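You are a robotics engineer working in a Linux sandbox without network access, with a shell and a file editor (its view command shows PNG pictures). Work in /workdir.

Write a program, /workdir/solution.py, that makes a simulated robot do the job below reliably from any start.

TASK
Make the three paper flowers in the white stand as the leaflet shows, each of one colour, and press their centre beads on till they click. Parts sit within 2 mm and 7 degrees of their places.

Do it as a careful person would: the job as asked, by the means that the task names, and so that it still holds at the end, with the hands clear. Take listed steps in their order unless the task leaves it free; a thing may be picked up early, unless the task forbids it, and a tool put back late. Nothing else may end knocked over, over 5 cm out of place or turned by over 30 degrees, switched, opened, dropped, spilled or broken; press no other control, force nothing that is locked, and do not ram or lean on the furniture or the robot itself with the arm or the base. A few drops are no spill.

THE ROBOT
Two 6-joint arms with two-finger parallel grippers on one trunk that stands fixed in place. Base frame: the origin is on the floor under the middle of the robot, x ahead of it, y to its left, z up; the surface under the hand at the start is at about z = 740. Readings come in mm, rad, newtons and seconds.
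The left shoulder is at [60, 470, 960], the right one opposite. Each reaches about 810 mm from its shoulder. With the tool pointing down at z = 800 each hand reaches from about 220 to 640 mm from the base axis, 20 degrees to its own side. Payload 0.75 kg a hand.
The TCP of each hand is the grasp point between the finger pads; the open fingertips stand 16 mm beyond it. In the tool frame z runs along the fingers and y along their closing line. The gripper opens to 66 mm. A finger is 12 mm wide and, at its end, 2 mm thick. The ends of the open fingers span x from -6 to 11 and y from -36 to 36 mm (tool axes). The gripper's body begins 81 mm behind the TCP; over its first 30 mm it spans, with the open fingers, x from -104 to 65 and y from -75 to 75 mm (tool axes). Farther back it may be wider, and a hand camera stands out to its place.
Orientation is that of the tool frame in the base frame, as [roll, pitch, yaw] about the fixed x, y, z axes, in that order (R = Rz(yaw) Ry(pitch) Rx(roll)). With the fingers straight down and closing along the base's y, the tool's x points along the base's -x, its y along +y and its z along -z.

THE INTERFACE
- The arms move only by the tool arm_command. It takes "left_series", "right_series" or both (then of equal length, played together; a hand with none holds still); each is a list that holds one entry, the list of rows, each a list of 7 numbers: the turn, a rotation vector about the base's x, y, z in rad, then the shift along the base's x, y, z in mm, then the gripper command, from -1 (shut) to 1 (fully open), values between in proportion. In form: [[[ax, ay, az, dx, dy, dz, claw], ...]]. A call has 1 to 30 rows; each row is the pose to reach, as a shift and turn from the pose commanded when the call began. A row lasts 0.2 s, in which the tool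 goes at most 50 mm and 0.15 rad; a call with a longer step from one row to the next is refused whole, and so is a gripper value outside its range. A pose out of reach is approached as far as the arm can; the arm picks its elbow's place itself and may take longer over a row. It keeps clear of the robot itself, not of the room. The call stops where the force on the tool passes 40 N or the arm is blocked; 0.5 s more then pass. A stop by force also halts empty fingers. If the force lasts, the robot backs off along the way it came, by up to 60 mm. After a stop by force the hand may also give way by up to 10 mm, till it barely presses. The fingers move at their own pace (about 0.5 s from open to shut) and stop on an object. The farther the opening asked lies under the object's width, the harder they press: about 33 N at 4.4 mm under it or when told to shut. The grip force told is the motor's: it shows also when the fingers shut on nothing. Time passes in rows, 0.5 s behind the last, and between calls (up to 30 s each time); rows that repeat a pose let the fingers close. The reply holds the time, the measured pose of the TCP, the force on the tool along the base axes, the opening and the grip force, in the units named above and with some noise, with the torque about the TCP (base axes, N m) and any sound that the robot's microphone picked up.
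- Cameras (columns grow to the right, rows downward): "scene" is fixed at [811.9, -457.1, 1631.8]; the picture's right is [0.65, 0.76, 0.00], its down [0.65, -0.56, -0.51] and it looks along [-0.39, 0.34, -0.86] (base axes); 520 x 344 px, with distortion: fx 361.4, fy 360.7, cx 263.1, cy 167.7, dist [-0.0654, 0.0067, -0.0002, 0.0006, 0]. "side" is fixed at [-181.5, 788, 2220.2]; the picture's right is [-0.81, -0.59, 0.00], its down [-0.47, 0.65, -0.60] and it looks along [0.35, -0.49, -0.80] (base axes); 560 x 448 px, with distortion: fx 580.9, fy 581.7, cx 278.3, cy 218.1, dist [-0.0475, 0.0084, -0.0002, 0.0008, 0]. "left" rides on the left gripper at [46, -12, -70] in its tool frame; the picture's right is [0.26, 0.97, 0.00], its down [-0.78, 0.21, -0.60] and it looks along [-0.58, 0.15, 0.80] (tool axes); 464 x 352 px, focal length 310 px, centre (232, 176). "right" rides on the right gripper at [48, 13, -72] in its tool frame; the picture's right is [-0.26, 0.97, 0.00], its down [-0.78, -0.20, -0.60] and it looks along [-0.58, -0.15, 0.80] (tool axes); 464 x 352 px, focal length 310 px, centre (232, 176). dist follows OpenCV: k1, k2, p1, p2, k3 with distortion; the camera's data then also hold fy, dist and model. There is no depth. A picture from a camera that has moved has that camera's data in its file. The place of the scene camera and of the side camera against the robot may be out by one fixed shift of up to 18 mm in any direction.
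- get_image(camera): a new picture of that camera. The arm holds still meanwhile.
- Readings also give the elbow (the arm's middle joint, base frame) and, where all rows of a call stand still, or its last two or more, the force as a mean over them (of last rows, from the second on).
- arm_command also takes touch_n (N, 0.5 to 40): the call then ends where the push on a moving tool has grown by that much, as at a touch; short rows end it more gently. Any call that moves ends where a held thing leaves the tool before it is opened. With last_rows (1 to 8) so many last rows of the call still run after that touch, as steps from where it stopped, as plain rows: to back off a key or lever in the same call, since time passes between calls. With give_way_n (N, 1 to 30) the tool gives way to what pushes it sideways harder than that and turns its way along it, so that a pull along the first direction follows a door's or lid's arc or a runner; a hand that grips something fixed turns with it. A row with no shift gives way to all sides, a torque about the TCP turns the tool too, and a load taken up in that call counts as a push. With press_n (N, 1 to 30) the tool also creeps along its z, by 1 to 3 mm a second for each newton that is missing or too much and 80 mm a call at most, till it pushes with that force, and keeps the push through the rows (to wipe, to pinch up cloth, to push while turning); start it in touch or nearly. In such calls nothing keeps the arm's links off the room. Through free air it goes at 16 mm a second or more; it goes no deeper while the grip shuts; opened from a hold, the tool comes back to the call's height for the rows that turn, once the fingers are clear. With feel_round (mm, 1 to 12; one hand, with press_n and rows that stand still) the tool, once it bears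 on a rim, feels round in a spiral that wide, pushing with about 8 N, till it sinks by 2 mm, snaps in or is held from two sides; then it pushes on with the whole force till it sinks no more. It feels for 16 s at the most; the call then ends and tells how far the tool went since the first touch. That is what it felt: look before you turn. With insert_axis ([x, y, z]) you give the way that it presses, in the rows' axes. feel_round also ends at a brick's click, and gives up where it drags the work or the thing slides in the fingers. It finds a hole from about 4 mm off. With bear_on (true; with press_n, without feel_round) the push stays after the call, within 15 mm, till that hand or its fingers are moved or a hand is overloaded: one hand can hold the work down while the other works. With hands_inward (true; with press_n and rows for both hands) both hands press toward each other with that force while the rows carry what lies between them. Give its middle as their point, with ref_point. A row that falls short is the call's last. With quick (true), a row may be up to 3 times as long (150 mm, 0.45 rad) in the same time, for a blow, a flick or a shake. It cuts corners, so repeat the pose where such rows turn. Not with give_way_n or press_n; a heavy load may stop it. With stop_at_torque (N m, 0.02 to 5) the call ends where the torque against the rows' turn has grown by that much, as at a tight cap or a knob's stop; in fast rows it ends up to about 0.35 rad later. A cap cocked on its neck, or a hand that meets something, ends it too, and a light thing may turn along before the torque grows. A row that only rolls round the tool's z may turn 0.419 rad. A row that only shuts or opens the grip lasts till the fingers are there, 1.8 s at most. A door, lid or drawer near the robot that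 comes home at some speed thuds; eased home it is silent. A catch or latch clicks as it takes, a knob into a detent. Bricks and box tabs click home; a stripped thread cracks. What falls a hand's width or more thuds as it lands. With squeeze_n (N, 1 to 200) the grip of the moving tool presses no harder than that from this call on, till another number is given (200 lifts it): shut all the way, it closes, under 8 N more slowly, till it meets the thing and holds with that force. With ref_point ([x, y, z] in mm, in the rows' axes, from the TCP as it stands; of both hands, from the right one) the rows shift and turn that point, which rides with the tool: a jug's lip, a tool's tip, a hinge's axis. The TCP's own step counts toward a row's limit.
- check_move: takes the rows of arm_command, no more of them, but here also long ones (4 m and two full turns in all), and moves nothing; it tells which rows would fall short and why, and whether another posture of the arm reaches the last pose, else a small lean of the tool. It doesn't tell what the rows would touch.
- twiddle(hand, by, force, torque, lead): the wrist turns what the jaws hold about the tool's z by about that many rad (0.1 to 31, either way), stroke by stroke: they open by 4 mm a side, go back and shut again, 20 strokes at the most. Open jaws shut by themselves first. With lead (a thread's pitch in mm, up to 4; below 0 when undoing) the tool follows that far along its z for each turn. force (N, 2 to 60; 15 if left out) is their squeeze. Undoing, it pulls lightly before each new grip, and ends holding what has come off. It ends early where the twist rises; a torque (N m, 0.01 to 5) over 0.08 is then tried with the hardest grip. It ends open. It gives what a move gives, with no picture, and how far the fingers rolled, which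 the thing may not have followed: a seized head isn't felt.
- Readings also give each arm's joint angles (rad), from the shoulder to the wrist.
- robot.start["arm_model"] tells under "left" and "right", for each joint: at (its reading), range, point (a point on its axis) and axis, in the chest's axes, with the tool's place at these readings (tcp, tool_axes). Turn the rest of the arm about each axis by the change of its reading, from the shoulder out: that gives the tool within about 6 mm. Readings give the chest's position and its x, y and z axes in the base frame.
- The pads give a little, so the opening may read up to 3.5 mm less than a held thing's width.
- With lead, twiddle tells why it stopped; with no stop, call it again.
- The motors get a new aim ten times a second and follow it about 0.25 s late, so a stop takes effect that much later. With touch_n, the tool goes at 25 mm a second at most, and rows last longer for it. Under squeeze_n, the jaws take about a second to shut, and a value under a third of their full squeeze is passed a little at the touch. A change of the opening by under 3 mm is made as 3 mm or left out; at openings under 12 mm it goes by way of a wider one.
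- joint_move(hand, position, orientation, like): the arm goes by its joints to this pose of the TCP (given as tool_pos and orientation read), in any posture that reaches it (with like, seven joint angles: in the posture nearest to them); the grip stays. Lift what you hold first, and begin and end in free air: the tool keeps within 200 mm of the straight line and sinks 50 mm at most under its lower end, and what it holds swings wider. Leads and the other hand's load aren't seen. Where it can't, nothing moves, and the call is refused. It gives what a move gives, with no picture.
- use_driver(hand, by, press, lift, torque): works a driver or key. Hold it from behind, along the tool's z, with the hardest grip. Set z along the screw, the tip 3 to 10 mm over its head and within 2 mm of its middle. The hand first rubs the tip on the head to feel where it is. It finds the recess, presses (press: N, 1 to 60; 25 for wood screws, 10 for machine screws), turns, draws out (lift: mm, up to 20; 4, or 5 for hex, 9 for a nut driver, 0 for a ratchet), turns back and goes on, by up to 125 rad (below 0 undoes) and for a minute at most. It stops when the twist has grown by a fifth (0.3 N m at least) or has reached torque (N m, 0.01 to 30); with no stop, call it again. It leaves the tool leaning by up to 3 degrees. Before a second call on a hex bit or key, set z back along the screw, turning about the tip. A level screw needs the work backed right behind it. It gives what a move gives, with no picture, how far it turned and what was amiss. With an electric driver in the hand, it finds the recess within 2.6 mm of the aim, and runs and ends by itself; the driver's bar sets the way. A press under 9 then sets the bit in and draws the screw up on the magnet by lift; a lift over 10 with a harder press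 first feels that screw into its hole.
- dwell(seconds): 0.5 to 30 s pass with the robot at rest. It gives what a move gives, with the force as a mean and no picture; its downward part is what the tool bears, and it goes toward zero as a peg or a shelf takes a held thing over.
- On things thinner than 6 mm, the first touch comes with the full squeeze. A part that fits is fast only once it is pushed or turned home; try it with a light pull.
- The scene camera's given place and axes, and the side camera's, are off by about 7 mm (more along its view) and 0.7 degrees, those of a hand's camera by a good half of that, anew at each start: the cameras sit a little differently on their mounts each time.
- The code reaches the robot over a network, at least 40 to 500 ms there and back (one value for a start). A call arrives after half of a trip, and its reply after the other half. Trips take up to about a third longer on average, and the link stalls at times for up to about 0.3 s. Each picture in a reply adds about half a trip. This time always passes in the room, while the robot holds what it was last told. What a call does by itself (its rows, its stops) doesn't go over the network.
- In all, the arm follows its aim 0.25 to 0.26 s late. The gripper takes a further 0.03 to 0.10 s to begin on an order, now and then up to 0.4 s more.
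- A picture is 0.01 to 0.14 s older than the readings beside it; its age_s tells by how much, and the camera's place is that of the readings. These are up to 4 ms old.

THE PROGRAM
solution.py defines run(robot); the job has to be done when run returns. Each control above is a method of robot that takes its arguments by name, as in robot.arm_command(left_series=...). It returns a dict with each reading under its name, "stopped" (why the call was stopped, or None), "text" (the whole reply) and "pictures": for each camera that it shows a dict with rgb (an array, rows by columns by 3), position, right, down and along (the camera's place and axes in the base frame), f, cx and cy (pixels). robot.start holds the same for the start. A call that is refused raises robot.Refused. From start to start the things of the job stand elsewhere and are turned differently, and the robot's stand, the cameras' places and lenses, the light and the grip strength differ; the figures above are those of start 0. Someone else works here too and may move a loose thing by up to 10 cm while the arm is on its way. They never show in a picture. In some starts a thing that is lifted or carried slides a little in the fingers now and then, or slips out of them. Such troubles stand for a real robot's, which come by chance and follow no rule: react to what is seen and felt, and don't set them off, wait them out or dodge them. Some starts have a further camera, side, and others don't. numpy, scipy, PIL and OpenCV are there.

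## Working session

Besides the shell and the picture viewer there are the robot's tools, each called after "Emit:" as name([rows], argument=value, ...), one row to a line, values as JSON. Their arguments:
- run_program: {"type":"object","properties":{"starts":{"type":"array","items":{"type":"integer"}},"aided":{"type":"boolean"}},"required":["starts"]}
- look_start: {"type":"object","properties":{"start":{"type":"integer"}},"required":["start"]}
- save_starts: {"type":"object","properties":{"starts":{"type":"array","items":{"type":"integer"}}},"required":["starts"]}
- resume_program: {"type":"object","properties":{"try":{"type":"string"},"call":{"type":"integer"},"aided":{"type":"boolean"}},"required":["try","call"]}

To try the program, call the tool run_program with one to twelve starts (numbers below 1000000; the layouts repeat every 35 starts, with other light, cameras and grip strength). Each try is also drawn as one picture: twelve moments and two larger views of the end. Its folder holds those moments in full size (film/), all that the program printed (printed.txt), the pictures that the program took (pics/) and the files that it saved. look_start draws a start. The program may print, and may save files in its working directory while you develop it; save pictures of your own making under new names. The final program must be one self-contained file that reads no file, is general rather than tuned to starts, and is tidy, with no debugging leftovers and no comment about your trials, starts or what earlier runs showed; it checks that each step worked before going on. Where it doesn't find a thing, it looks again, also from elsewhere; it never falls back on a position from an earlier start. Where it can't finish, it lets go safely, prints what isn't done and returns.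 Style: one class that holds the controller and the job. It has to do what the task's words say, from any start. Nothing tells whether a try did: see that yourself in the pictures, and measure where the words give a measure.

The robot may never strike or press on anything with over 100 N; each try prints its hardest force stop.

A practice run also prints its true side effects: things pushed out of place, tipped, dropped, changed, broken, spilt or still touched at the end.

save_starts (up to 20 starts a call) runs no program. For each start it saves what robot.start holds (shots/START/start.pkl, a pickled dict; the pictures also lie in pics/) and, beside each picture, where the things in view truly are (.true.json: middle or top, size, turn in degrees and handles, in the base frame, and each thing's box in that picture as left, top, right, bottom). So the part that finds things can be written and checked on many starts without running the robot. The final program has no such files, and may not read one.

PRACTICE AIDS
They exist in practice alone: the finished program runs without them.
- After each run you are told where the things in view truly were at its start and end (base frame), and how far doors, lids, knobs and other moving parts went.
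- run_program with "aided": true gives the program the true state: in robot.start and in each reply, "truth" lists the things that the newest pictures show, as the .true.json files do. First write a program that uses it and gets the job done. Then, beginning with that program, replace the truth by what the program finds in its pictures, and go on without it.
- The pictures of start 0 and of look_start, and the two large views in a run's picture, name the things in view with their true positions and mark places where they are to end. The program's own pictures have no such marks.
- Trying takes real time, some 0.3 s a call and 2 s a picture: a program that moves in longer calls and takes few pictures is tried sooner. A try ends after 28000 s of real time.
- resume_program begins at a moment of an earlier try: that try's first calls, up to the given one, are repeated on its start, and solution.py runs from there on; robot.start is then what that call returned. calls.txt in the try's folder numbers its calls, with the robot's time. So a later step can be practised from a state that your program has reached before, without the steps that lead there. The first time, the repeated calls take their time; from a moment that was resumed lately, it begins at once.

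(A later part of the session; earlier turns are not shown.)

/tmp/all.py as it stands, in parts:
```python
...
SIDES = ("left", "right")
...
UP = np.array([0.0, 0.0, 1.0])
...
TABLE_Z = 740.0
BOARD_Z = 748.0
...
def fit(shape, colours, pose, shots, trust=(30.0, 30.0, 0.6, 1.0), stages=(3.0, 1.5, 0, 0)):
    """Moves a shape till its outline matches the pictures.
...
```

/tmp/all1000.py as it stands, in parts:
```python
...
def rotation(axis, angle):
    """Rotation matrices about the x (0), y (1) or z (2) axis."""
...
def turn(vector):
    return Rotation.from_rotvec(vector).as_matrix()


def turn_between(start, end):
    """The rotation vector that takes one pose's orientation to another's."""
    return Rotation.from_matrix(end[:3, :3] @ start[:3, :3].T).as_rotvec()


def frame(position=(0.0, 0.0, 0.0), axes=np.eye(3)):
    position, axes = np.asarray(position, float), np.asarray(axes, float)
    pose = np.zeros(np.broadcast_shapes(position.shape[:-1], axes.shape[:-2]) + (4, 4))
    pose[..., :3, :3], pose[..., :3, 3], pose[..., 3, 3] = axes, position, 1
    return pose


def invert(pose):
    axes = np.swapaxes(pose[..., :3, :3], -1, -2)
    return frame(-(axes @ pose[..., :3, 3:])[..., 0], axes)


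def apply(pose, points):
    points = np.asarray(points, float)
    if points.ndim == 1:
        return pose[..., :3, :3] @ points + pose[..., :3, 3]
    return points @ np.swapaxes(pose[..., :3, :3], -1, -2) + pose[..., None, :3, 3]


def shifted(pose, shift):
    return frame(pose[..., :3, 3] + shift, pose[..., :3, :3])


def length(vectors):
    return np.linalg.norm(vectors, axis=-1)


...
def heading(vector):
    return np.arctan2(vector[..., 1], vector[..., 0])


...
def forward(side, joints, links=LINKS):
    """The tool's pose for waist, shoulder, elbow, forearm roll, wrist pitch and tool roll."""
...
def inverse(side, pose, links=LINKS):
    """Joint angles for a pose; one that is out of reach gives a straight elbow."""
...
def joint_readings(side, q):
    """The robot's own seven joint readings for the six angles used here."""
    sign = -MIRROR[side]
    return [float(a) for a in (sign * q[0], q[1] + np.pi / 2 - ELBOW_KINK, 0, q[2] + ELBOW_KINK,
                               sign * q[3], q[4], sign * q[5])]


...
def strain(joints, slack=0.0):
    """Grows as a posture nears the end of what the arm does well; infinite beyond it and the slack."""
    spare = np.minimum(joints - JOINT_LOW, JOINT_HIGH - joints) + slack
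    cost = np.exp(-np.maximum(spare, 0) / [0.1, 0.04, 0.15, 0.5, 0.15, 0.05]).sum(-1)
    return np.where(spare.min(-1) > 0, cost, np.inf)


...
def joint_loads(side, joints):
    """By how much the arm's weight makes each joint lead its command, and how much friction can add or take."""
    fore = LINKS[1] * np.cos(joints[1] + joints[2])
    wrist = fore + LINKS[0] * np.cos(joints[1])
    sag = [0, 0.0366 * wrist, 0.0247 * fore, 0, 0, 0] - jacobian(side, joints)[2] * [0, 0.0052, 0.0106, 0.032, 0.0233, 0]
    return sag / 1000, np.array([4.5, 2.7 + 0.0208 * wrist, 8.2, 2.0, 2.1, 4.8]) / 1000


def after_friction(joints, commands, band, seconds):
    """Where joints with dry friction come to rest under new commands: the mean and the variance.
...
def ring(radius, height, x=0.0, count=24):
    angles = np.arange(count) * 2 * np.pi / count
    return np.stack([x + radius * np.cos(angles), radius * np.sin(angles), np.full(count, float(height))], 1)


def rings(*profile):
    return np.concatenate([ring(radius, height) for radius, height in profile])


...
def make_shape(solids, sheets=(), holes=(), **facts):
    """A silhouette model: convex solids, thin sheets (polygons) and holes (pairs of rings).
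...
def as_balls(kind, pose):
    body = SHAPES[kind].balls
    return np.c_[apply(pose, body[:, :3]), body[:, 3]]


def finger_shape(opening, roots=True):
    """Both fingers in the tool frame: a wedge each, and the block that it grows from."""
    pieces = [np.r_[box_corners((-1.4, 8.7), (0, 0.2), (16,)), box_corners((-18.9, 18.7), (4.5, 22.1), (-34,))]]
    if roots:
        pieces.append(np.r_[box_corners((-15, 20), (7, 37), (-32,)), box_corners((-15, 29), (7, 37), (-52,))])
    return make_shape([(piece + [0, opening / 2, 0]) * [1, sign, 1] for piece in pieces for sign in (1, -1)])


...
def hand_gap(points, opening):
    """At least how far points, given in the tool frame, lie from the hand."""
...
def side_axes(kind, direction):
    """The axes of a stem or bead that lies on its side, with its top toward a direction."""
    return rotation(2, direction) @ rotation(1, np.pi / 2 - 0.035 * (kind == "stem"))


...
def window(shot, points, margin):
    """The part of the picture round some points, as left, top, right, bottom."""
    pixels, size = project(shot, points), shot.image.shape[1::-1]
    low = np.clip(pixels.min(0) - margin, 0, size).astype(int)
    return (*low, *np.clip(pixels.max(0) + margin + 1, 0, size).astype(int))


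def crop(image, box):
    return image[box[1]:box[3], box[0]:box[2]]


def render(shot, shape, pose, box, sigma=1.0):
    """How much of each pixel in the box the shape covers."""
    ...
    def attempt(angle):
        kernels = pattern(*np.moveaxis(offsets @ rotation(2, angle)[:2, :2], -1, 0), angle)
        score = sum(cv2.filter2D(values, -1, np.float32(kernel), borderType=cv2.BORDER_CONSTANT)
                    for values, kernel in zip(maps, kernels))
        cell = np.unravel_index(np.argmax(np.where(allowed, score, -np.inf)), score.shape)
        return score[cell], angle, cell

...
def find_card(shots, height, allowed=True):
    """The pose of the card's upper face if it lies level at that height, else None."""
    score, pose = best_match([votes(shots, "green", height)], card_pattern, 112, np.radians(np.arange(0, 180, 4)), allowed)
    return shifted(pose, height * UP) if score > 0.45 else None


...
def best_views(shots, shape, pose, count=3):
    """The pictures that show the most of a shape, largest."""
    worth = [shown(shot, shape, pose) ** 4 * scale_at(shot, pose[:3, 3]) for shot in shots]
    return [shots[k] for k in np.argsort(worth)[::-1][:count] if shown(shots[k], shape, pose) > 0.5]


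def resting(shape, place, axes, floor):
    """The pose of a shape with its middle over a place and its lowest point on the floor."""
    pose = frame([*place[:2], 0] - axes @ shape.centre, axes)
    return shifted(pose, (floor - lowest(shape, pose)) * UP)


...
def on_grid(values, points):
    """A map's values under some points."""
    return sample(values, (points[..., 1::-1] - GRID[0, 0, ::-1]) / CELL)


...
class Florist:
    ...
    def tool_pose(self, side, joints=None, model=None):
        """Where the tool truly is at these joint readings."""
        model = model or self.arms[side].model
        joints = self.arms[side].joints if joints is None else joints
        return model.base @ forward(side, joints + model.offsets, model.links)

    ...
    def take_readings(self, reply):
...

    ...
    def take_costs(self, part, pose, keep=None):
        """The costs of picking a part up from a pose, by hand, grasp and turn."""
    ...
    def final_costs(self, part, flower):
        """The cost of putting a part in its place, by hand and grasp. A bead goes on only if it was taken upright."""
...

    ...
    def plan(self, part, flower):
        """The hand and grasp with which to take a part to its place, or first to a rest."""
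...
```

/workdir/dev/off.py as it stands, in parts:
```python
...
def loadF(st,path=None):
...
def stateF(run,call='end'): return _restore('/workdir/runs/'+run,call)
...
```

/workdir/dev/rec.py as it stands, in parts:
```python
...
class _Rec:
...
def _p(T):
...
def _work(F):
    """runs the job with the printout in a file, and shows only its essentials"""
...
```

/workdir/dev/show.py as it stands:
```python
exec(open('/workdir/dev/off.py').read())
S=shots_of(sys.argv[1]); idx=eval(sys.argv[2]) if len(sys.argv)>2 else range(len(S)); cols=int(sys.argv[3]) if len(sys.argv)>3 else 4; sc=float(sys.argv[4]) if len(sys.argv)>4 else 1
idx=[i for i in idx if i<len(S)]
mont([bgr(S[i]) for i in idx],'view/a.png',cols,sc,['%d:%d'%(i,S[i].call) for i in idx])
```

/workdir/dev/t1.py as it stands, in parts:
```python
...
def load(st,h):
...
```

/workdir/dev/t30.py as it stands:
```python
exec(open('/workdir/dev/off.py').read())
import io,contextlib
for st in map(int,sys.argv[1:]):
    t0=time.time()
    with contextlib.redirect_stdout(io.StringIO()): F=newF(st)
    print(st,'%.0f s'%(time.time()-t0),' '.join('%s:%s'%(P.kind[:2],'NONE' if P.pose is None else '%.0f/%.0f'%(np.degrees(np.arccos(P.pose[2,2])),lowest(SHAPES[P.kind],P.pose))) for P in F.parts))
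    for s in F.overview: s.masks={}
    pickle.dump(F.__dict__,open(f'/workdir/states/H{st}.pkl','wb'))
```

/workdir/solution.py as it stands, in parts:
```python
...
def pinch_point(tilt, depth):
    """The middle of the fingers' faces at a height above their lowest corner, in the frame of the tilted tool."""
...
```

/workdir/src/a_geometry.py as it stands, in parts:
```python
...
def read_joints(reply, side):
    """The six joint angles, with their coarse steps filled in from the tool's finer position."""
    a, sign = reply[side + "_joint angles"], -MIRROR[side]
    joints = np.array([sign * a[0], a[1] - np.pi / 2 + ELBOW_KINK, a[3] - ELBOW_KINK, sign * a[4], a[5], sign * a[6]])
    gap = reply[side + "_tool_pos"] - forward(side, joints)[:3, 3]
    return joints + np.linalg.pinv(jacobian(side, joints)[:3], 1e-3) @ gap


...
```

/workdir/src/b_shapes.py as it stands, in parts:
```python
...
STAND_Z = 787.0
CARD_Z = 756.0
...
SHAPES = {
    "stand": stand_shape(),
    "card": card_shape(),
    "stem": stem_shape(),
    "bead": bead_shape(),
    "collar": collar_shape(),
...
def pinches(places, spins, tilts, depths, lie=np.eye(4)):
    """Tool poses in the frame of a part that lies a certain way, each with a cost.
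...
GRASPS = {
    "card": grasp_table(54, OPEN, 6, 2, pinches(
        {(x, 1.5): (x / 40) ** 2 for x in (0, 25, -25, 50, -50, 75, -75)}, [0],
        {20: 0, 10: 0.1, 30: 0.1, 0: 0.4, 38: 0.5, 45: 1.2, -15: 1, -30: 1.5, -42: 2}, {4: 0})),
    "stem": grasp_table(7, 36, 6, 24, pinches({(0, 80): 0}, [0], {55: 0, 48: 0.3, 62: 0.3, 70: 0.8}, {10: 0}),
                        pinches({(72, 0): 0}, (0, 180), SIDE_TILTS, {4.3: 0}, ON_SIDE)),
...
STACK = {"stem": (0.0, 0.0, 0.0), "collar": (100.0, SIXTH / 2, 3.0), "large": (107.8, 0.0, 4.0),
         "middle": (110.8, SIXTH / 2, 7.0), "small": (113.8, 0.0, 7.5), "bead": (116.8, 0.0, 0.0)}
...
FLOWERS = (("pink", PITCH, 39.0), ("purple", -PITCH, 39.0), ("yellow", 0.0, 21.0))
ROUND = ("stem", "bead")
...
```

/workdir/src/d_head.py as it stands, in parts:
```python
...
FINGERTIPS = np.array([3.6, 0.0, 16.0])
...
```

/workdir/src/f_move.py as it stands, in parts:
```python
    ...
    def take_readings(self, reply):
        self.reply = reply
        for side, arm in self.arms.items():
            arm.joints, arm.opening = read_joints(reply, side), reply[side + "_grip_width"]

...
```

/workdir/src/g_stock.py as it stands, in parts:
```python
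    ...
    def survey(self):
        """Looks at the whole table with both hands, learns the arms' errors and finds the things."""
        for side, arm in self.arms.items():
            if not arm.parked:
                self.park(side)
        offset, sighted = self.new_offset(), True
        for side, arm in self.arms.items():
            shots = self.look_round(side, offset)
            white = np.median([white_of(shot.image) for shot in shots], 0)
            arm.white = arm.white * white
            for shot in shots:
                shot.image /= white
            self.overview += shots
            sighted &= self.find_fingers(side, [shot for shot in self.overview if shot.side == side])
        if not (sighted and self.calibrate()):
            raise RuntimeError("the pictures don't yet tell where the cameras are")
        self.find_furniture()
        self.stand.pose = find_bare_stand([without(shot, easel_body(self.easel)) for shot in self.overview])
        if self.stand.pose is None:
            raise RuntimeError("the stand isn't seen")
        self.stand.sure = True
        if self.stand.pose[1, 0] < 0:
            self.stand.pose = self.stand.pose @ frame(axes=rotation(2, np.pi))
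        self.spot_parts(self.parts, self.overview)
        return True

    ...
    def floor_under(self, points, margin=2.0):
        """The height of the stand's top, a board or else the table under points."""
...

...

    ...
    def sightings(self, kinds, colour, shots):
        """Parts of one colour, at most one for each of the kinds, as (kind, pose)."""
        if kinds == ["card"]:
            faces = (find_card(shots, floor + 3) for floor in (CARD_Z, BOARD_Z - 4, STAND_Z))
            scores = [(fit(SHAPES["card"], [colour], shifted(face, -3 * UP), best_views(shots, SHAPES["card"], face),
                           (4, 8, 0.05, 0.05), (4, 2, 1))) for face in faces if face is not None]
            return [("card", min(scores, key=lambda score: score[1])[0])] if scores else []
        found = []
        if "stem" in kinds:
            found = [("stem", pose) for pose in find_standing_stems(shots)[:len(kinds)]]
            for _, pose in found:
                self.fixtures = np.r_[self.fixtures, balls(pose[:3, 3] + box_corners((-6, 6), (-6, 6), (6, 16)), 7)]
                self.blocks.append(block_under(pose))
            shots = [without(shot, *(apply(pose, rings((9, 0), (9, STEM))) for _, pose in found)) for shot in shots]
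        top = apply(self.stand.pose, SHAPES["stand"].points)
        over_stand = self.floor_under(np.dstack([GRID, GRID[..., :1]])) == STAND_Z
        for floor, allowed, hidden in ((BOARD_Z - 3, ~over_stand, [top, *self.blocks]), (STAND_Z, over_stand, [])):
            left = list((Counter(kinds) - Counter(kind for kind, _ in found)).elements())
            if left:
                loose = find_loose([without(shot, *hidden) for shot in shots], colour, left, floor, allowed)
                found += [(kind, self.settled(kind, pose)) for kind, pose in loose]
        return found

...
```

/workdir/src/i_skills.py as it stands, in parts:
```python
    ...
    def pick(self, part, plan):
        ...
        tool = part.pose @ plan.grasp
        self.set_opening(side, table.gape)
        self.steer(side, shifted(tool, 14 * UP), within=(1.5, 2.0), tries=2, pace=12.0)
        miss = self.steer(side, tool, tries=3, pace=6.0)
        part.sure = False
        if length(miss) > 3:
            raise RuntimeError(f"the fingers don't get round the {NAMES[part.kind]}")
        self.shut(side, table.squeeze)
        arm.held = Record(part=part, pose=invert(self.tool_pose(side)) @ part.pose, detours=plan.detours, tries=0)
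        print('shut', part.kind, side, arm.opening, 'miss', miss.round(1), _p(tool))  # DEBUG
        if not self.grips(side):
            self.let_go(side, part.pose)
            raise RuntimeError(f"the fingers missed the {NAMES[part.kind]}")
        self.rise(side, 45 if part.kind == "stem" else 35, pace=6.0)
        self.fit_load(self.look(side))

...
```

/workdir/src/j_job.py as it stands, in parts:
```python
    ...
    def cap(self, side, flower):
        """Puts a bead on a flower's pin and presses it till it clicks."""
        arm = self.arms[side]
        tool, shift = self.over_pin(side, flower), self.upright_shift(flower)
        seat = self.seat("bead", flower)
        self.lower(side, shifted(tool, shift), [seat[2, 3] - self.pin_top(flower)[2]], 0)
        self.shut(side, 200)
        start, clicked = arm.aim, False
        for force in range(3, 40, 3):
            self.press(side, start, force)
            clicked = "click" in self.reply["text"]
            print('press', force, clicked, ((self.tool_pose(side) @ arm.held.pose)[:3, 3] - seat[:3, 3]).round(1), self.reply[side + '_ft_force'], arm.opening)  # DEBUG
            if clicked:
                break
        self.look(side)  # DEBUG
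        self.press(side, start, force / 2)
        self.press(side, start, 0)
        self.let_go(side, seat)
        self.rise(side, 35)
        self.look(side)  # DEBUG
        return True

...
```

```bash
cd /workdir && python3 - <<'EOF'
p='/workdir/src/g_stock.py'; s=open(p).read()
a=s.index('            faces = (find_card'); b=s.index('        found = []\n        if "stem"')
s=s[:a]+'''            shape, fits = SHAPES["card"], []
            for floor in (CARD_Z, BOARD_Z, TABLE_Z, STAND_Z):
                face = find_card(shots, floor + 3)
                if face is not None:
                    pose, miss = fit(shape, [colour], shifted(face, -3 * UP), best_views(shots, shape, face, 5),
                                     (3, 1e-3, 1e-4, 0.03), (3, 1.5))
                    fits.append((miss + 0.02 * (floor != CARD_Z), pose))
            print('card fits', [round(float(f[0]), 3) for f in fits])  # DEBUG
            return [("card", min(fits, key=lambda attempt: attempt[0])[1])] if fits else []
'''+s[b:]
open(p,'w').write(s)
EOF
sed -i 's/with contextlib.redirect_stdout(io.StringIO()): F=newF(st)/o=io.StringIO()\n    with contextlib.redirect_stdout(o): F=newF(st)\n    print(o.getvalue().split("\\n")[0],end=" ")/' dev/t30.py
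(python3 dev/t30.py 0 1 3 5 8 &  python3 dev/t30.py 13 14 18 26 33; wait) | cut -c1-90
cat > dev/fake.py <<'EOF'
"""A kinematic stand-in for the robot with drawn pictures, to catch bugs in the flow. usage: fake.py start seed mishap_rate"""
exec(open('/workdir/dev/off.py').read())
import copy
RGB={'purple':(.55,.42,.78),'pink':(.95,.55,.7),'yellow':(.95,.82,.3),'green':(.3,.45,.25),'brown':(.36,.24,.17)}
PIN=make_shape([rings((2.5,100),(2.5,124.5),(1.4,126))]); HOLE=make_shape([ring(4.1,-1),ring(4.1,-1.1)][:1]+[rings((4.1,-1),(4.1,-1.1))]); SINK=make_shape([rings((5.15,0),(5.15,-.1))])
class Fake:
    class Refused(Exception): pass
    def __init__(s,F,seed,rate):
        s.F=F; s.rng=np.random.default_rng(seed); s.rate=rate; s.aim={h:a.aim for h,a in F.arms.items()}; s.q={h:a.joints for h,a in F.arms.items()}; s.w={h:66. for h in SIDES}; s.t=0
        s.parts=[Record(kind=p.kind,colour=p.colour,pose=shifted(p.pose,s.rng.normal(size=3)*[.7,.7,0]),placed=False) for p in F.parts]; s.stand=shifted(F.stand.pose,[1.5,-1,0]); s.held={h:None for h in SIDES}; s.start=s.rep(); s.worst=[]
    def tool(s,h): return s.F.tool_pose(h,s.q[h])
    def rep(s,stopped=None,text=''):
        r={'stopped':stopped,'text':text+(stopped or ''),'clock':s.t}
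        for h in SIDES:
            T=forward(h,s.q[h]); r[h+'_tool_pos']=list(T[:3,3]); r[h+'_joint angles']=joint_readings(h,s.q[h]); r[h+'_grip_width']=s.w[h]; r[h+'_ft_force']=[0,0,0]
        return r
    def near_axis(s,p):
        for c,x,d in FLOWERS:
            foot=s.stand@frame([x,0,-d])
            if length((p.pose-foot)[:2,3])<3 and p.pose[2,2]>.95: return foot
    def drop(s,h,slip=False):
        p=s.held[h][0]; s.held[h]=None; foot=s.near_axis(p); sh=SHAPES[p.kind]
        if not slip and p.kind=='card' and length((p.pose-s.stand)[:3,3])<9: print('   FAKE card',_p(invert(s.stand)@p.pose)); p.pose=shifted(s.stand,-3*UP); p.placed=True
        elif not slip and foot is not None and p.pose[2,3]<foot[2,3]+(126 if p.kind!='stem' else 35):
            print('   FAKE on',p.kind,_p(invert(foot)@p.pose)); p.pose=frame(apply(foot,STACK[p.kind][0]*UP),rotation(2,heading(p.pose[:,0]))); p.placed=True
        else:
            c=apply(p.pose,sh.centre)+(s.rng.normal(size=3)*25 if slip else 0)
            while slip and (s.F.floor_under(c,sh.size/2)==STAND_Z or on_grid(s.F.plain,c[None])[0]<sh.radius): c=c+s.rng.normal(size=3)*15*[1,1,0]; c[:2]=np.clip(c[:2],[300,-400],[650,400])
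            side=p.kind=='stem' or p.kind=='bead' and (p.pose[2,2]<.8 or slip)
            p.pose=resting(sh,c,side_axes(p.kind,s.rng.uniform(0,6.3) if slip else heading(p.pose[:,2])) if side else rotation(2,heading(p.pose[:,0])),s.F.floor_under(c)); print('   FAKE fell',p.kind,_p(p.pose),'side' if side else '')
    def step(s,h,T,jm=False):
        c=inverse(h,T)
        if not(c[2]>0.1 and abs(c[5])<3.1 and c[1]<-.12 and c[4]<2.199): print('   FAKE limit',h,c)
        assert np.abs(c-inverse(h,s.aim[h])).max()<.8 or jm,(c,s.q[h])
        sag,fr=joint_loads(h,s.q[h]); q=after_friction(s.q[h],c,sag+np.outer([-1,1],fr),.2)[0]+s.rng.normal(size=6)*2e-4; s.aim[h]=T; text=''
        if s.held[h]:
            p,g=s.held[h]; pose=s.F.tool_pose(h,q)@g; foot=s.near_axis(p)
            if p.kind=='bead' and foot is not None and pose[2,3]<foot[2,3]+116.8 and p.pose[2,3]>foot[2,3]+110: return 'a click' if pose[2,3]<foot[2,3]+100 else ''
            p.pose=pose
        s.q[h]=q; return text
    def joint_move(s,hand,position,orientation,like): s.step(hand,frame(position,Rotation.from_euler('xyz',orientation).as_matrix()),True); s.t+=2; return s.rep()
    def arm_command(s,**k):
        text=''
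        for h in SIDES:
            if h+'_series' not in k: continue
            a=s.aim[h]; rows=k[h+'_series'][0]; assert 1<=len(rows)<=30
            for r in rows:
                T=frame(a[:3,3]+r[3:6],turn(r[:3])@a[:3,:3]); assert length((T-s.aim[h])[:3,3])<50 and length(turn_between(T,s.aim[h]))<.15,(length((T-s.aim[h])[:3,3]),length(turn_between(T,s.aim[h])))
                far=length((T-s.aim[h])[:3,3])>30; text+=s.step(h,T); w=(r[6]+1)*33; s.t+=.2; tool=s.tool(h)
                if s.held[h] and w>0: s.drop(h)
                if w==0 and not s.held[h] and s.w[h]>0:
                    for p in s.parts:
                        if not p.placed and length(as_balls(p.kind,p.pose)[:,:3]-apply(tool,[3.6,0,11])).min()<(9 if p.kind in ROUND else 14): s.held[h]=(p,invert(tool)@p.pose)
                s.w[h]=GRASPS[s.held[h][0].kind].width-1 if s.held[h] else w
                B=np.concatenate([as_balls(p.kind,p.pose) for p in s.parts if not(s.held[h] and s.held[h][0] is p)]+[s.F.fixtures,as_balls('stand',s.stand)]); B=B[length(B[:,:3]-tool[:3,3])<250]
                if len(B):
                    gap=(hand_gap(apply(invert(tool),B[:,:3]),max(s.w[h],w))-B[:,3]); 
                    if gap.min()<-2.5: print('   FAKE touch %.1f at'%gap.min(),B[np.argmin(gap)],_p(tool))
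                if far and s.rng.random()<s.rate:
                    if s.held[h]: s.drop(h,True); s.w[h]=0; s.aim[h]=forward(h,s.q[h]); return s.rep('the held thing left the tool')
                    p=s.parts[s.rng.integers(19)]; d=s.rng.normal(size=3)*45*[1,1,0]
                    if not p.placed and p.kind not in('card','stem') and on_grid(s.F.plain,(p.pose[:3,3]+d)[None])[0]>SHAPES[p.kind].radius and s.F.floor_under(p.pose[:3,3]+d)==s.F.floor_under(p.pose[:3,3]): p.pose=shifted(p.pose,d); print('   FAKE moved',p.kind,p.colour,d)
        s.t+=.8; return s.rep(None,text)
    def get_image(s,camera):
        h=camera; tool=s.tool(h); shot=Record(pose=tool@s.F.arms[h].model.mount,focal=310.,centre=np.array([231.5,175.5]),image=np.zeros((352,464,3))); im=np.full((352,464,3),.62,np.float32)
        def draw(shape,pose,rgb):
            if apply(invert(shot.pose),apply(pose,shape.hull if hasattr(shape,'hull') else shape.points))[:,2].max()<20: return
            box=window(shot,apply(pose,shape.points),3)
            if min(box[2]-box[0],box[3]-box[1])<3: return
            a=render(shot,shape,pose,box,.6)[...,None]; c=crop(im,box); c[:]=c*(1-a)+a*rgb
        draw(SHAPES['stand'],s.stand,(.95,.95,.95))
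        for x in (-70,0,70): draw(SINK,s.stand@frame([x,0,-3]),(.7,.7,.7)); draw(HOLE,s.stand@frame([x,0,-3]),(.3,.3,.3))
        for b in s.F.blocks: draw(make_shape([b]),frame(),(.8,.63,.45))
        L=[(apply(p.pose,SHAPES[p.kind].centre)[2],SHAPES[p.kind],p.pose,RGB[p.colour]) for p in s.parts]+[(apply(p.pose,[0,0,122])[2],PIN,p.pose,(.9,.78,.58)) for p in s.parts if p.kind=='stem']
        for _,sh,pose,c in sorted(L,key=lambda l:l[0]): draw(sh,pose,c)
        draw(finger_shape(s.w[h]),tool,(.1,.1,.1)); s.t+=.3
        return {'pictures':{h:dict(rgb=np.clip(im*s.F.arms[h].white+s.rng.normal(size=im.shape)*1.5,0,255).astype(np.uint8),f=310.,cx=232,cy=176)},'text':''}
st=int(sys.argv[1]); F=loadF(st,f'/workdir/states/H{st}.pkl'); K=Fake(F,int(sys.argv[2]),float(sys.argv[3])); F.robot=_Rec(K); F.take_readings(K.start)
d=f'/workdir/runs/fake{st}'; os.makedirs(d,exist_ok=True); os.chdir(d); _work(F); print('placed',sum(p.placed for p in K.parts))
EOF
(timeout 550 python3 dev/fake.py 0 0 0 & timeout 550 python3 dev/fake.py 26 0 0; wait); tail -n 25 runs/fake0/trace.txt runs/fake26/trace.txt
```

```text
card fits [0.025, 0.11, 0.188, 0.308] 13 14 s ca:0/756 st:0/748 st:0/748 st:0/748 co:0/740
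card fits [0.025, 0.081, 0.145, 0.273] 14 13 s ca:0/756 st:0/748 st:0/748 st:0/748 co:0/74
card fits [0.027, 0.103, 0.192, 0.338] 18 13 s ca:0/756 st:0/748 st:0/748 st:0/748 co:0/74
card fits [0.065, 0.134, 0.198, 0.295] 26 14 s ca:0/756 st:0/748 st:0/748 st:0/748 co:0/74
card fits [0.022, 0.08, 0.15, 0.241] 33 15 s ca:0/756 st:0/748 st:0/748 st:0/748 co:0/740 
card fits [0.01, 0.107, 0.204, 0.325] 0 14 s ca:0/756 st:0/748 st:0/748 st:0/748 co:0/740 
card fits [0.164, 0.214, 0.251, 0.388] 1 13 s ca:0/756 st:0/748 st:0/748 st:0/748 co:0/740
card fits [0.015, 0.109, 0.181, 0.32] 3 13 s ca:0/756 st:0/748 st:0/748 st:0/748 co:0/748 
card fits [0.034, 0.132, 0.197, 0.361] 5 14 s ca:0/756 st:0/748 st:0/748 st:0/748 co:0/740
card fits [0.025, 0.102, 0.194, 0.361] 8 15 s ca:0/756 st:0/748 st:0/748 st:0/748 co:0/748
Trouble: the fingers missed the stem.
Trouble: the fingers missed the stem.
Trouble: the fingers missed the stem.
Trouble: the fingers missed the stem.
Trouble: the fingers missed the stem.
Trouble: the fingers missed the stem.
calls 131 pics 32 clock 258.1999999999964 real s 10 cpu 11
Not done: the stem of the pink flower.
placed 1
Trouble: the fingers missed the stem.
Trouble: the fingers missed the stem.
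Trouble: the fingers missed the stem.
Trouble: the fingers missed the stem.
Trouble: the fingers missed the stem.
Trouble: the fingers missed the stem.
calls 230 pics 59 clock 373.4999999999944 real s 16 cpu 16
Not done: the stem of the purple flower.
placed 2
==> runs/fake0/trace.txt <==
   pic 58 call 224 right pick
pin score 0.71
   FAKE touch -7.0 at [ 509.11 -388.44  845.      7.  ] [509.8, -391.6, 828.2] tilt 55.1 az -75 yaw -73.7
   FAKE touch -7.0 at [ 509.11 -388.44  845.      7.  ] [509.8, -391.5, 828.1] tilt 55.1 az -75 yaw -73.7
shut stem right 0.0 miss [0.  0.1 0. ] [509.9, -391.6, 828.3] tilt 55.0 az -75 yaw -75.0
Trouble: the fingers missed the stem.
travel right 880 0.1 447
Not done: the stem of the purple flower.
Not done: the stem of the yellow flower.
Not done: the collar of the pink flower.
Not done: the collar of the purple flower.
Not done: the collar of the yellow flower.
Not done: the large cup of the pink flower.
Not done: the large cup of the purple flower.
Not done: the large cup of the yellow flower.
Not done: the middle cup of the pink flower.
Not done: the middle cup of the purple flower.
Not done: the middle cup of the yellow flower.
Not done: the small cup of the pink flower.
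Not done: the small cup of the purple flower.
Not done: the small cup of the yellow flower.
Not done: the bead of the pink flower.
Not done: the bead of the purple flower.
Not done: the bead of the yellow flower.
calls 230 pics 59 clock 373.4999999999944 real s 16 cpu 16

==> runs/fake26/trace.txt <==
pin score 0.68
   FAKE touch -7.2 at [ 580.07 -292.37  845.      7.  ] [580.2, -289.2, 828.2] tilt 55.2 az 90 yaw 89.7
   FAKE touch -7.0 at [ 580.07 -292.37  845.      7.  ] [580.0, -288.9, 827.9] tilt 55.2 az 90 yaw 89.7
shut stem right 0.0 miss [0.1 0.  0.1] [580.2, -289.2, 828.3] tilt 55.0 az 90 yaw 90.0
Trouble: the fingers missed the stem.
travel right 1030 -0.2 456
Not done: the stem of the pink flower.
Not done: the stem of the purple flower.
Not done: the stem of the yellow flower.
Not done: the collar of the pink flower.
Not done: the collar of the purple flower.
Not done: the collar of the yellow flower.
Not done: the large cup of the pink flower.
Not done: the large cup of the purple flower.
Not done: the large cup of the yellow flower.
Not done: the middle cup of the pink flower.
Not done: the middle cup of the purple flower.
Not done: the middle cup of the yellow flower.
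Not done: the small cup of the pink flower.
Not done: the small cup of the purple flower.
Not done: the small cup of the yellow flower.
Not done: the bead of the pink flower.
Not done: the bead of the purple flower.
Not done: the bead of the yellow flower.
calls 131 pics 32 clock 258.1999999999964 real s 10 cpu 11
```

```bash
cd /workdir && cat runs/019_start0/printed.txt | cut -c1-170 | head -60; grep -n '"stem": grasp' runs/019_start0/solution.py; python3 - <<'EOF'
exec(open('/workdir/dev/off.py').read())
for t in (48,55,62,70):
  for d in (4,6,8,10): print(t,d,pinch_point(np.radians(t),d))
EOF
python3 dev/show.py 019_start0 "[1,2,4,17,18,20,21,22]" 4 0.9
```

```text
===== right 0.559254898105934 [440.0, -391.4, 828.3] tilt 55.0 az -90 yaw -90.0 [449.2, 36.9, 849.3] tilt 55.0 az -0 yaw -0.0
stem [440.0, -388.0, 748.0] tilt 0.0 az 0 yaw 0.0 [438.3, -386.8, 744.1] tilt 1.1 az -69 yaw 0.0 0.101980396
False [439.2, -390.9, 823.3] tilt 53.5 az -90 yaw -89.1 [438.8, -391.6, 824.4] tilt 54.0 az -90 yaw -89.4
opening 4.3 17.5
held [-66.3, 0.5, 43.7] tilt 54.7 az 0 yaw -89.7 [438.3, -392.0, 869.6] tilt 54.4 az -91 yaw -88.6
held [-64.6, 1.2, 39.4] tilt 56.1 az -1 yaw -90.3 0.19050203
hole score 1.12
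hole [445.8071038   36.93311003 784.        ] [446.5071038   38.03311003 784.        ]
False [447.0, 37.8, 790.6] tilt 0.2 az -62 yaw 89.7
4 [448.3, 40.2, 786.5] tilt 0.9 az -140 yaw 90.2 [-3.2, -6.6, 6.3]
12 [451.6, 41.5, 786.3] tilt 1.8 az -155 yaw 90.2 [-2.0, -6.2, 10.1]
20 [457.3, 43.0, 785.5] tilt 3.1 az -145 yaw 90.3 [0.4, -1.7, 13.3]
placed [468.3, 44.3, 716.2] tilt 0.4 az 176 yaw -0.0 0.9983167
===== right 0.4799435163999053 [510.9, -391.3, 828.3] tilt 55.0 az -75 yaw -75.0 [457.2, -104.5, 849.3] tilt 55.0 az -30 yaw -30.0
stem [510.0, -388.0, 748.0] tilt 0.0 az 0 yaw 0.0 [506.5, -387.0, 743.8] tilt 1.5 az -62 yaw 0.0 0.07552211
False [508.5, -391.0, 823.3] tilt 53.5 az -75 yaw -73.2 [508.4, -392.2, 824.0] tilt 53.5 az -75 yaw -74.5
opening 4.3 17.2
held [-67.0, 0.7, 44.2] tilt 54.7 az 1 yaw -80.5 [508.0, -392.3, 868.4] tilt 53.4 az -75 yaw -74.4
held [-63.2, 0.8, 40.9] tilt 54.8 az -0 yaw -81.3 0.11961434
hole score 1.17
hole [ 454.2328962  -102.81311003  784.        ] [ 454.1328962  -102.03311003  784.        ]
False [454.6, -100.9, 792.0] tilt 0.1 az -62 yaw 45.0
4 [453.7, -102.2, 779.0] tilt 0.6 az 86 yaw 45.1 [-3.2, -6.0, 1.6]
12 [453.7, -101.8, 771.9] tilt 0.5 az 74 yaw 44.9 [-2.9, -4.7, 1.3]
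20 [454.2, -101.8, 766.0] tilt 0.5 az 77 yaw 45.1 [-2.6, -3.5, 3.0]
placed [465.1, -104.0, 744.0] tilt 3.5 az 175 yaw 0.0 0.16381888
===== right 0.5551665440483218 [580.9, -391.3, 828.3] tilt 55.0 az -75 yaw -75.0 [453.3, -33.8, 849.3] tilt 55.0 az -15 yaw -15.0
stem [580.0, -388.0, 748.0] tilt 0.0 az 0 yaw 0.0 [577.3, -388.3, 741.9] tilt 1.2 az -65 yaw 0.0 0.0856703
True [579.0, -392.6, 821.5] tilt 53.9 az -75 yaw -74.3 [578.9, -393.1, 822.2] tilt 53.9 az -75 yaw -74.7
opening 3.9 17.4
held [-67.0, -0.4, 42.3] tilt 54.8 az -0 yaw -81.2 [577.4, -394.6, 864.9] tilt 53.8 az -76 yaw -75.2
held [-65.6, 1.4, 38.4] tilt 55.7 az -1 yaw -81.9 0.22788782
hole score 0.88
hole [450.02 -32.94 784.  ] [450.72 -32.08 784.  ]
False [450.5, -30.9, 790.1] tilt 0.1 az 29 yaw 60.3
4 [449.7, -31.4, 782.3] tilt 0.3 az -12 yaw 60.1 [-0.6, 0.2, 2.0]
12 [454.0, -31.6, 780.3] tilt 0.5 az 163 yaw 60.6 [-4.3, -7.0, 7.8]
20 [458.9, -31.5, 778.4] tilt 1.4 az 178 yaw 60.5 [-3.3, -6.4, 12.2]
placed [461.5, -30.9, 758.2] tilt 3.5 az -172 yaw -0.0 0.2085726
real s 298 cpu 4
calls 78
352:    "stem": grasp_table({(0, 80): 0}, 24, {55: 0, 48: 0.3, 62: 0.3, 70: 0.8}, {10: 0}, 7, 15, 24),
48 4 [-0.42  0.   11.11]
48 6 [0.07 0.   8.67]
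48 8 [0.29 0.   5.92]
48 10 [-0.32  0.    2.25]
55 4 [-1.4   0.    9.03]
55 6 [-1.4   0.    5.54]
55 8 [-1.4   0.    2.06]
55 10 [-2.22  0.   -2.6 ]
62 4 [-3.5   0.    3.53]
62 6 [-4.55  0.   -2.7 ]
62 8 [-5.6   0.   -8.93]
62 10 [-3.81  0.   -9.84]
70 4 [-6.24  0.   -9.  ]
70 6 [-4.11  0.   -9.  ]
70 8 [-1.99  0.   -9.  ]
70 10 [-0.03  0.   -9.48]
```

View /workdir/view/a.png

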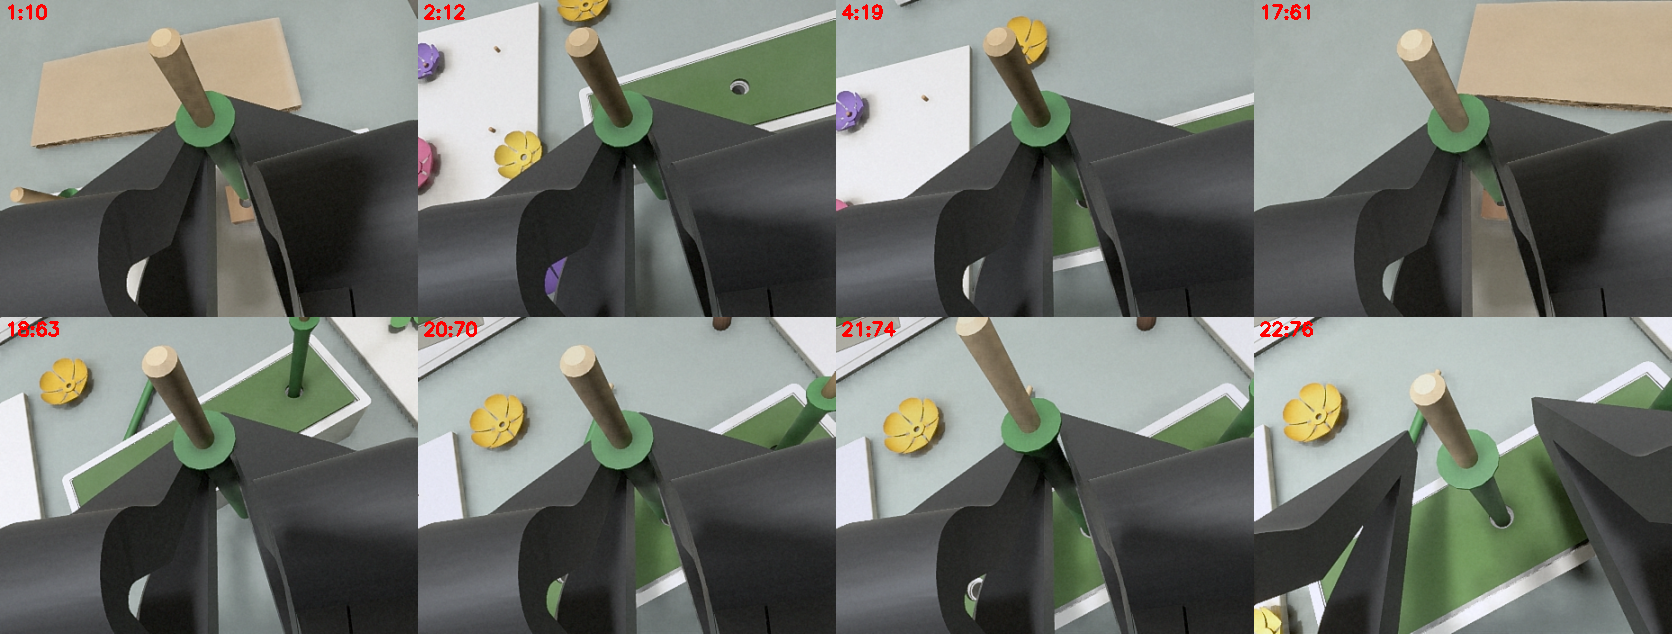

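```bash
cd /workdir && python3 - <<'EOF'
p='/workdir/src/b_shapes.py'; s=open(p).read()
s=s.replace("pinches({(0, 80): 0}, [0], {55: 0, 48: 0.3, 62: 0.3, 70: 0.8}, {10: 0})","pinches({(0, 73): 0}, [0], {55: 0, 48: 0.3, 62: 0.4}, {5: 0})")
open(p,'w').write(s)
p='/workdir/src/i_skills.py'; s=open(p).read()
s=s.replace('''        arm.held = Record(part=part, pose=invert(self.tool_pose(side)) @ part.pose, detours=plan.detours, tries=0)
''','''        off = invert(self.tool_pose(side)) @ tool
        centred = frame(apply(off, FINGERTIPS) * [1, 0, 1], turn(turn_between(frame(), off) * [0, 1, 0])) @ frame(-FINGERTIPS)
        arm.held = Record(part=part, pose=centred @ invert(plan.grasp), detours=plan.detours, tries=0)
''')
open(p,'w').write(s)
EOF
sed -i 's/<(9 if p.kind in ROUND else 14)/<(12 if p.kind in ROUND else 14)/' dev/fake.py
(timeout 550 python3 dev/fake.py 0 0 0 & timeout 550 python3 dev/fake.py 26 0 0; wait); grep -h "FAKE\|Trouble\|^plan\|Error\|line " runs/fake0/trace.txt | cut -c1-150 | head -70
```

```text
Trouble: there is no room to put the stem down.
Trouble: there is no room to put the stem down.
Trouble: there is no room to put the stem down.
Trouble: there is no room to put the stem down.
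Trouble: there is no room to put the stem down.
Trouble: there is no room to put the stem down.
calls 92 pics 29 clock 170.69999999999933 real s 25 cpu 25
Not done: the stem of the purple flower.
placed 2
Trouble: no grasp is found for a brown bead.
Trouble: no grasp is found for a brown bead.
Trouble: no grasp is found for a brown bead.
Trouble: no grasp is found for a brown bead.
Trouble: no grasp is found for a brown bead.
Trouble: no grasp is found for a brown bead.
calls 434 pics 114 clock 688.6000000000112 real s 136 cpu 136
Not done: the bead of the pink flower.
placed 16
plan card right cost 1.9 take 0.3 grasp 2 direct
   FAKE card [0.6, 0.2, 4.5] tilt 0.5 az -90 yaw -179.9
plan stem right cost 0.6 take 0.2 grasp 0 direct
   FAKE on stem [0.7, -0.8, 21.8] tilt 0.3 az -49 yaw -0.1
planted [-0.3 -0.1  0. ]
plan stem right cost 0.5 take 0.2 grasp 0 direct
   FAKE on stem [1.4, -0.9, 21.6] tilt 0.5 az 156 yaw -44.5
planted [-0.3  0.1  0. ]
plan stem right cost 0.6 take 0.3 grasp 0 direct
   FAKE on stem [1.1, -1.1, 3.6] tilt 0.2 az -93 yaw -30.0
planted [-0.2 -0.   0. ]
plan collar right cost 0.7 take 0.4 grasp 0 direct
   FAKE on collar [0.4, 1.0, 102.6] tilt 0.8 az -63 yaw 30.1
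plan collar right cost 0.5 take 0.3 grasp 2 direct
   FAKE on collar [0.2, 0.2, 103.1] tilt 0.3 az -130 yaw 90.5
plan collar right cost 0.3 take 0.2 grasp 0 direct
   FAKE on collar [0.1, 0.2, 103.0] tilt 1.3 az 123 yaw -89.8
plan large left cost 0.6 take 0.1 grasp 0 direct
   FAKE on large [0.2, 0.6, 111.3] tilt 0.4 az 66 yaw -0.1
plan large left cost 3.5 take 1.9 grasp 9 direct
   FAKE on large [0.2, -0.1, 111.1] tilt 0.1 az -166 yaw 59.7
plan large left cost 1.2 take 0.7 grasp 4 direct
   FAKE on large [-0.4, 0.1, 111.6] tilt 1.3 az 52 yaw -120.0
plan middle left cost 1.2 take 0.1 grasp 18 direct
   FAKE on middle [-0.5, 1.0, 118.0] tilt 0.7 az 40 yaw 30.2
plan middle left cost 3.1 take 1.1 grasp 26 direct
   FAKE on middle [0.9, -0.3, 118.0] tilt 0.7 az 52 yaw -89.7
plan middle left cost 1.4 take 0.1 grasp 18 direct
   FAKE on middle [0.1, 0.0, 117.8] tilt 0.6 az 28 yaw -30.1
plan small left cost 1.7 take 0.3 grasp 18 direct
   FAKE on small [0.1, 0.2, 121.4] tilt 0.5 az 53 yaw 179.9
plan small left cost 3.1 take 1.7 grasp 9 direct
   FAKE on small [0.4, 0.3, 121.8] tilt 0.3 az -124 yaw -179.6
plan small left cost 1.7 take 0.8 grasp 1 direct
   FAKE on small [-0.0, 0.4, 121.1] tilt 0.2 az -5 yaw 119.9
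Trouble: no grasp is found for a brown bead.
Trouble: no grasp is found for a brown bead.
Trouble: no grasp is found for a brown bead.
Trouble: no grasp is found for a brown bead.
Trouble: no grasp is found for a brown bead.
Trouble: no grasp is found for a brown bead.
Trouble: no grasp is found for a brown bead.
Trouble: no grasp is found for a brown bead.
Trouble: no grasp is found for a brown bead.
```

```bash
cd /workdir && grep -v "pic \|^Not" runs/fake0/trace.txt | tail -22 | cut -c1-170; grep -v "pic \|^Not" runs/fake26/trace.txt | sed -n '30,75p' | cut -c1-170; python3 - <<'EOF'
exec(open('/workdir/dev/off.py').read())
F=stateF('fake0')
for P in F.parts[-3:]:
    print(_p(P.pose),P.sure); t=F.take_costs(P,P.pose); print(t.min(2)); print(F.final_costs(P,F.flowers[0])[:,:7])
EOF
```

```text
loose brown [ 432. -266.] bead 0.0
== call 410 t 647 bead pink
Trouble: no grasp is found for a brown bead.
== call 411 t 649 bead pink
loose brown [ 432. -266.] bead 0.0
== call 415 t 653 bead pink
Trouble: no grasp is found for a brown bead.
== call 416 t 656 bead pink
loose brown [ 432. -266.] bead 0.0
== call 420 t 660 bead pink
Trouble: no grasp is found for a brown bead.
== call 421 t 663 bead pink
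loose brown [ 432. -266.] bead 0.0
== call 425 t 667 bead pink
Trouble: no grasp is found for a brown bead.
== call 426 t 669 bead pink
travel right 880 7.1 433
travel right 880 4.9 588
loose brown [ 342. -156.] bead 0.0
== call 432 t 683 bead pink
Trouble: no grasp is found for a brown bead.
calls 434 pics 114 clock 688.6000000000112 real s 136 cpu 136
sight [ 0.8 -1.   0. ]
lowered -14.0 [-0.1 -0.1 -0.2]
load stem moved [-0. -0.  0.] turn [ 0.  0. -0.] miss 0.323 shown 0.46 6
   FAKE on stem [1.6, -1.3, 21.7] tilt 1.4 az -154 yaw -14.6
pin score 0.6
planted [ 0.1 -0.2  0. ]
== call 47 t 82 stem purple
plan stem right cost 0.6 take 0.2 grasp 0 direct
travel right 930 1.8 653
pin score 0.67
shut stem right 6 miss [-0.2  0.2  0. ] [441.3, -286.1, 826.3] tilt 55.0 az -75 yaw -75.0
load stem moved [ 0.2 -0.3 -0. ] turn [ 0. -0. -0.] miss 0.310 shown 0.44 6
== call 55 t 98 stem purple
travel right 930 2.0 427
load stem moved [-0. -0. -0.] turn [0. 0. 0.] miss 0.310 shown 0.44 6
hole score 0.46
travel right 880 2.0 296
load stem moved [ 0. -0.  0.] turn [0. 0. 0.] miss 0.305 shown 0.44 6
hole score 0.49
travel right 880 3.4 293
load stem moved [-0.  0. -0.] turn [0. 0. 0.] miss 0.309 shown 0.44 6
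hole score 0.45
Trouble: the stand isn't where it was.
== call 63 t 111 stem purple
load stem moved [-0. -0. -0.] turn [0. 0. 0.] miss 0.308 shown 0.44 6
hole score 0.47
travel right 880 2.0 295
load stem moved [ 0.  0. -0.] turn [0. 0. 0.] miss 0.305 shown 0.44 6
hole score 0.48
travel right 880 3.4 293
load stem moved [-0. -0. -0.] turn [0. 0. 0.] miss 0.309 shown 0.44 6
hole score 0.46
Trouble: the stand isn't where it was.
== call 82 t 151 stem purple
Trouble: there is no room to put the stem down.
== call 91 t 167 stem purple
Trouble: there is no room to put the stem down.
== call 91 t 167 stem purple
Trouble: there is no room to put the stem down.
== call 91 t 167 stem purple
Trouble: there is no room to put the stem down.
== call 91 t 167 stem purple
Trouble: there is no room to put the stem down.
== call 91 t 167 stem purple
Trouble: there is no room to put the stem down.
== call 91 t 167 stem purple
[435.1, -257.3, 755.5] tilt 90.0 az -110 yaw -109.6 False
[[ inf  inf  inf  inf  inf  inf  inf  inf  inf  inf  inf  inf  inf  inf  inf  inf  inf  inf  inf  inf  inf  inf  inf  inf  inf  inf  inf  inf  inf  inf  inf  inf  inf  inf  inf  inf  inf  inf  inf  inf  inf  inf  inf]
 [ inf  inf  inf  inf  inf  inf  inf  inf 1.54 0.99 0.7  0.11  inf  inf  inf  inf  inf  inf 0.23 0.07 0.12 0.66 1.01 1.43  inf  inf 2.05 1.4  1.1  0.52  inf  inf  inf  inf  inf  inf 0.58 0.47 0.52 1.07 1.42 1.83  inf]]
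[[inf inf inf inf inf inf inf]
 [inf inf inf inf inf inf inf]]
[591.9, -148.1, 740.0] tilt 0.0 az 0 yaw -0.7 False
[[ inf  inf  inf  inf  inf  inf  inf  inf  inf  inf  inf  inf  inf  inf  inf  inf  inf  inf  inf  inf  inf  inf  inf  inf  inf  inf  inf  inf  inf  inf  inf  inf  inf  inf  inf  inf  inf  inf  inf  inf  inf  inf  inf]
 [0.26 0.41 0.65 1.17  inf  inf  inf  inf  inf  inf  inf  inf  inf  inf  inf  inf  inf  inf  inf  inf  inf  inf  inf  inf  inf  inf  inf  inf  inf  inf  inf  inf  inf  inf  inf  inf  inf  inf  inf  inf  inf  inf  inf]]
[[inf inf inf inf inf inf inf]
 [inf inf inf inf inf inf inf]]
[341.9, -156.8, 740.0] tilt 0.0 az 0 yaw 0.0 True
[[1.06  inf 0.88  inf  inf  inf  inf  inf  inf  inf  inf  inf  inf  inf  inf  inf  inf  inf  inf  inf  inf  inf  inf  inf  inf  inf  inf  inf  inf  inf  inf  inf  inf  inf  inf  inf  inf  inf  inf  inf  inf  inf  inf]
 [0.09 0.27 0.35 0.77  inf  inf  inf  inf  inf  inf  inf  inf  inf  inf  inf  inf  inf  inf  inf  inf  inf  inf  inf  inf  inf  inf  inf  inf  inf  inf  inf  inf  inf  inf  inf  inf  inf  inf  inf  inf  inf  inf  inf]]
[[inf inf inf inf inf inf inf]
 [inf inf inf inf inf inf inf]]
```

```bash
cd /workdir && python3 - <<'EOF'
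exec(open('/workdir/dev/off.py').read())
sh=SHAPES['small']; 
P=[]
for piece in np.split(sh.points,sh.cuts)[1:-2]:
    a,b=piece[:5],piece[5:][::-1]
    P+= [a+(b-a)*t for t in (0,.33,.66,1)]
P=np.concatenate(P)-[0,0,3]
for place,depth in ((10,4),(10,3),(11,3)):
  for op in (12.5,15,19,22):
    o=[]
    for t in (12,22,30,38,45,53,60):
        g=pinches({(0,place):0},[0],{t:0},{depth:0})[0][0]
        o.append(min(hand_gap(apply(invert(frame(axes=rotation(2,a))@g),P),op).min() for a in np.arange(0,1.05,.26)))
    print(place,depth,op,np.array(o))
for st in range(35):
    d=json.load(open(sorted(glob.glob(f'/workdir/shots/{st}/pics/*scene*.true.json'))[0])); t=d[0] if isinstance(d,list) else d['things'][0]
    S=frame([*t['centre'][:2],787],rotation(2,np.radians(t['yaw']))); G=GRASPS['stem']; o=[]
    for x in (-70,70):
        c=[]
        for tilt in (55,62,70):
            g=pinches({(0,73):0},[0],{tilt:0},{5:0})[0][0]; T=S@frame([x,0,-17])@G.symmetry@g
            c.append((strain(inverse('right',T))+strain(inverse('right',shifted(T,35*UP)))).min())
        o.append(c)
    o=np.max(o,0)
    if o[0]>2: print(st,o)
EOF
```

```text
10 4 12.5 [2.72 2.39 2.36 1.96 1.55 0.91 0.15]
10 4 15 [ 2.13  1.81  1.79  1.51  1.25  0.63 -0.21]
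10 4 19 [ 1.03  0.93  0.92  0.66  0.46 -0.14 -0.56]
10 4 22 [ 0.21  0.13  0.06 -0.1  -0.19 -0.54 -1.24]
10 3 12.5 [3.05 3.07 2.91 2.63 2.17 1.49 0.73]
10 3 15 [2.5  2.47 2.37 2.25 1.79 1.21 0.41]
10 3 19 [1.3  1.43 1.41 1.31 0.95 0.44 0.03]
10 3 22 [ 0.54  0.68  0.56  0.5   0.28  0.05 -0.41]
11 3 12.5 [3.48 3.59 3.52 3.2  2.81 2.29 1.67]
11 3 15 [2.89 3.01 3.05 2.75 2.53 1.86 1.21]
11 3 19 [1.8  2.   2.   1.86 1.5  1.18 0.71]
11 3 22 [0.98 1.05 1.1  1.05 0.92 0.6  0.26]
17 [2.04 2.32 3.86]
18 [inf inf inf]
34 [2.95 3.26  inf]
```

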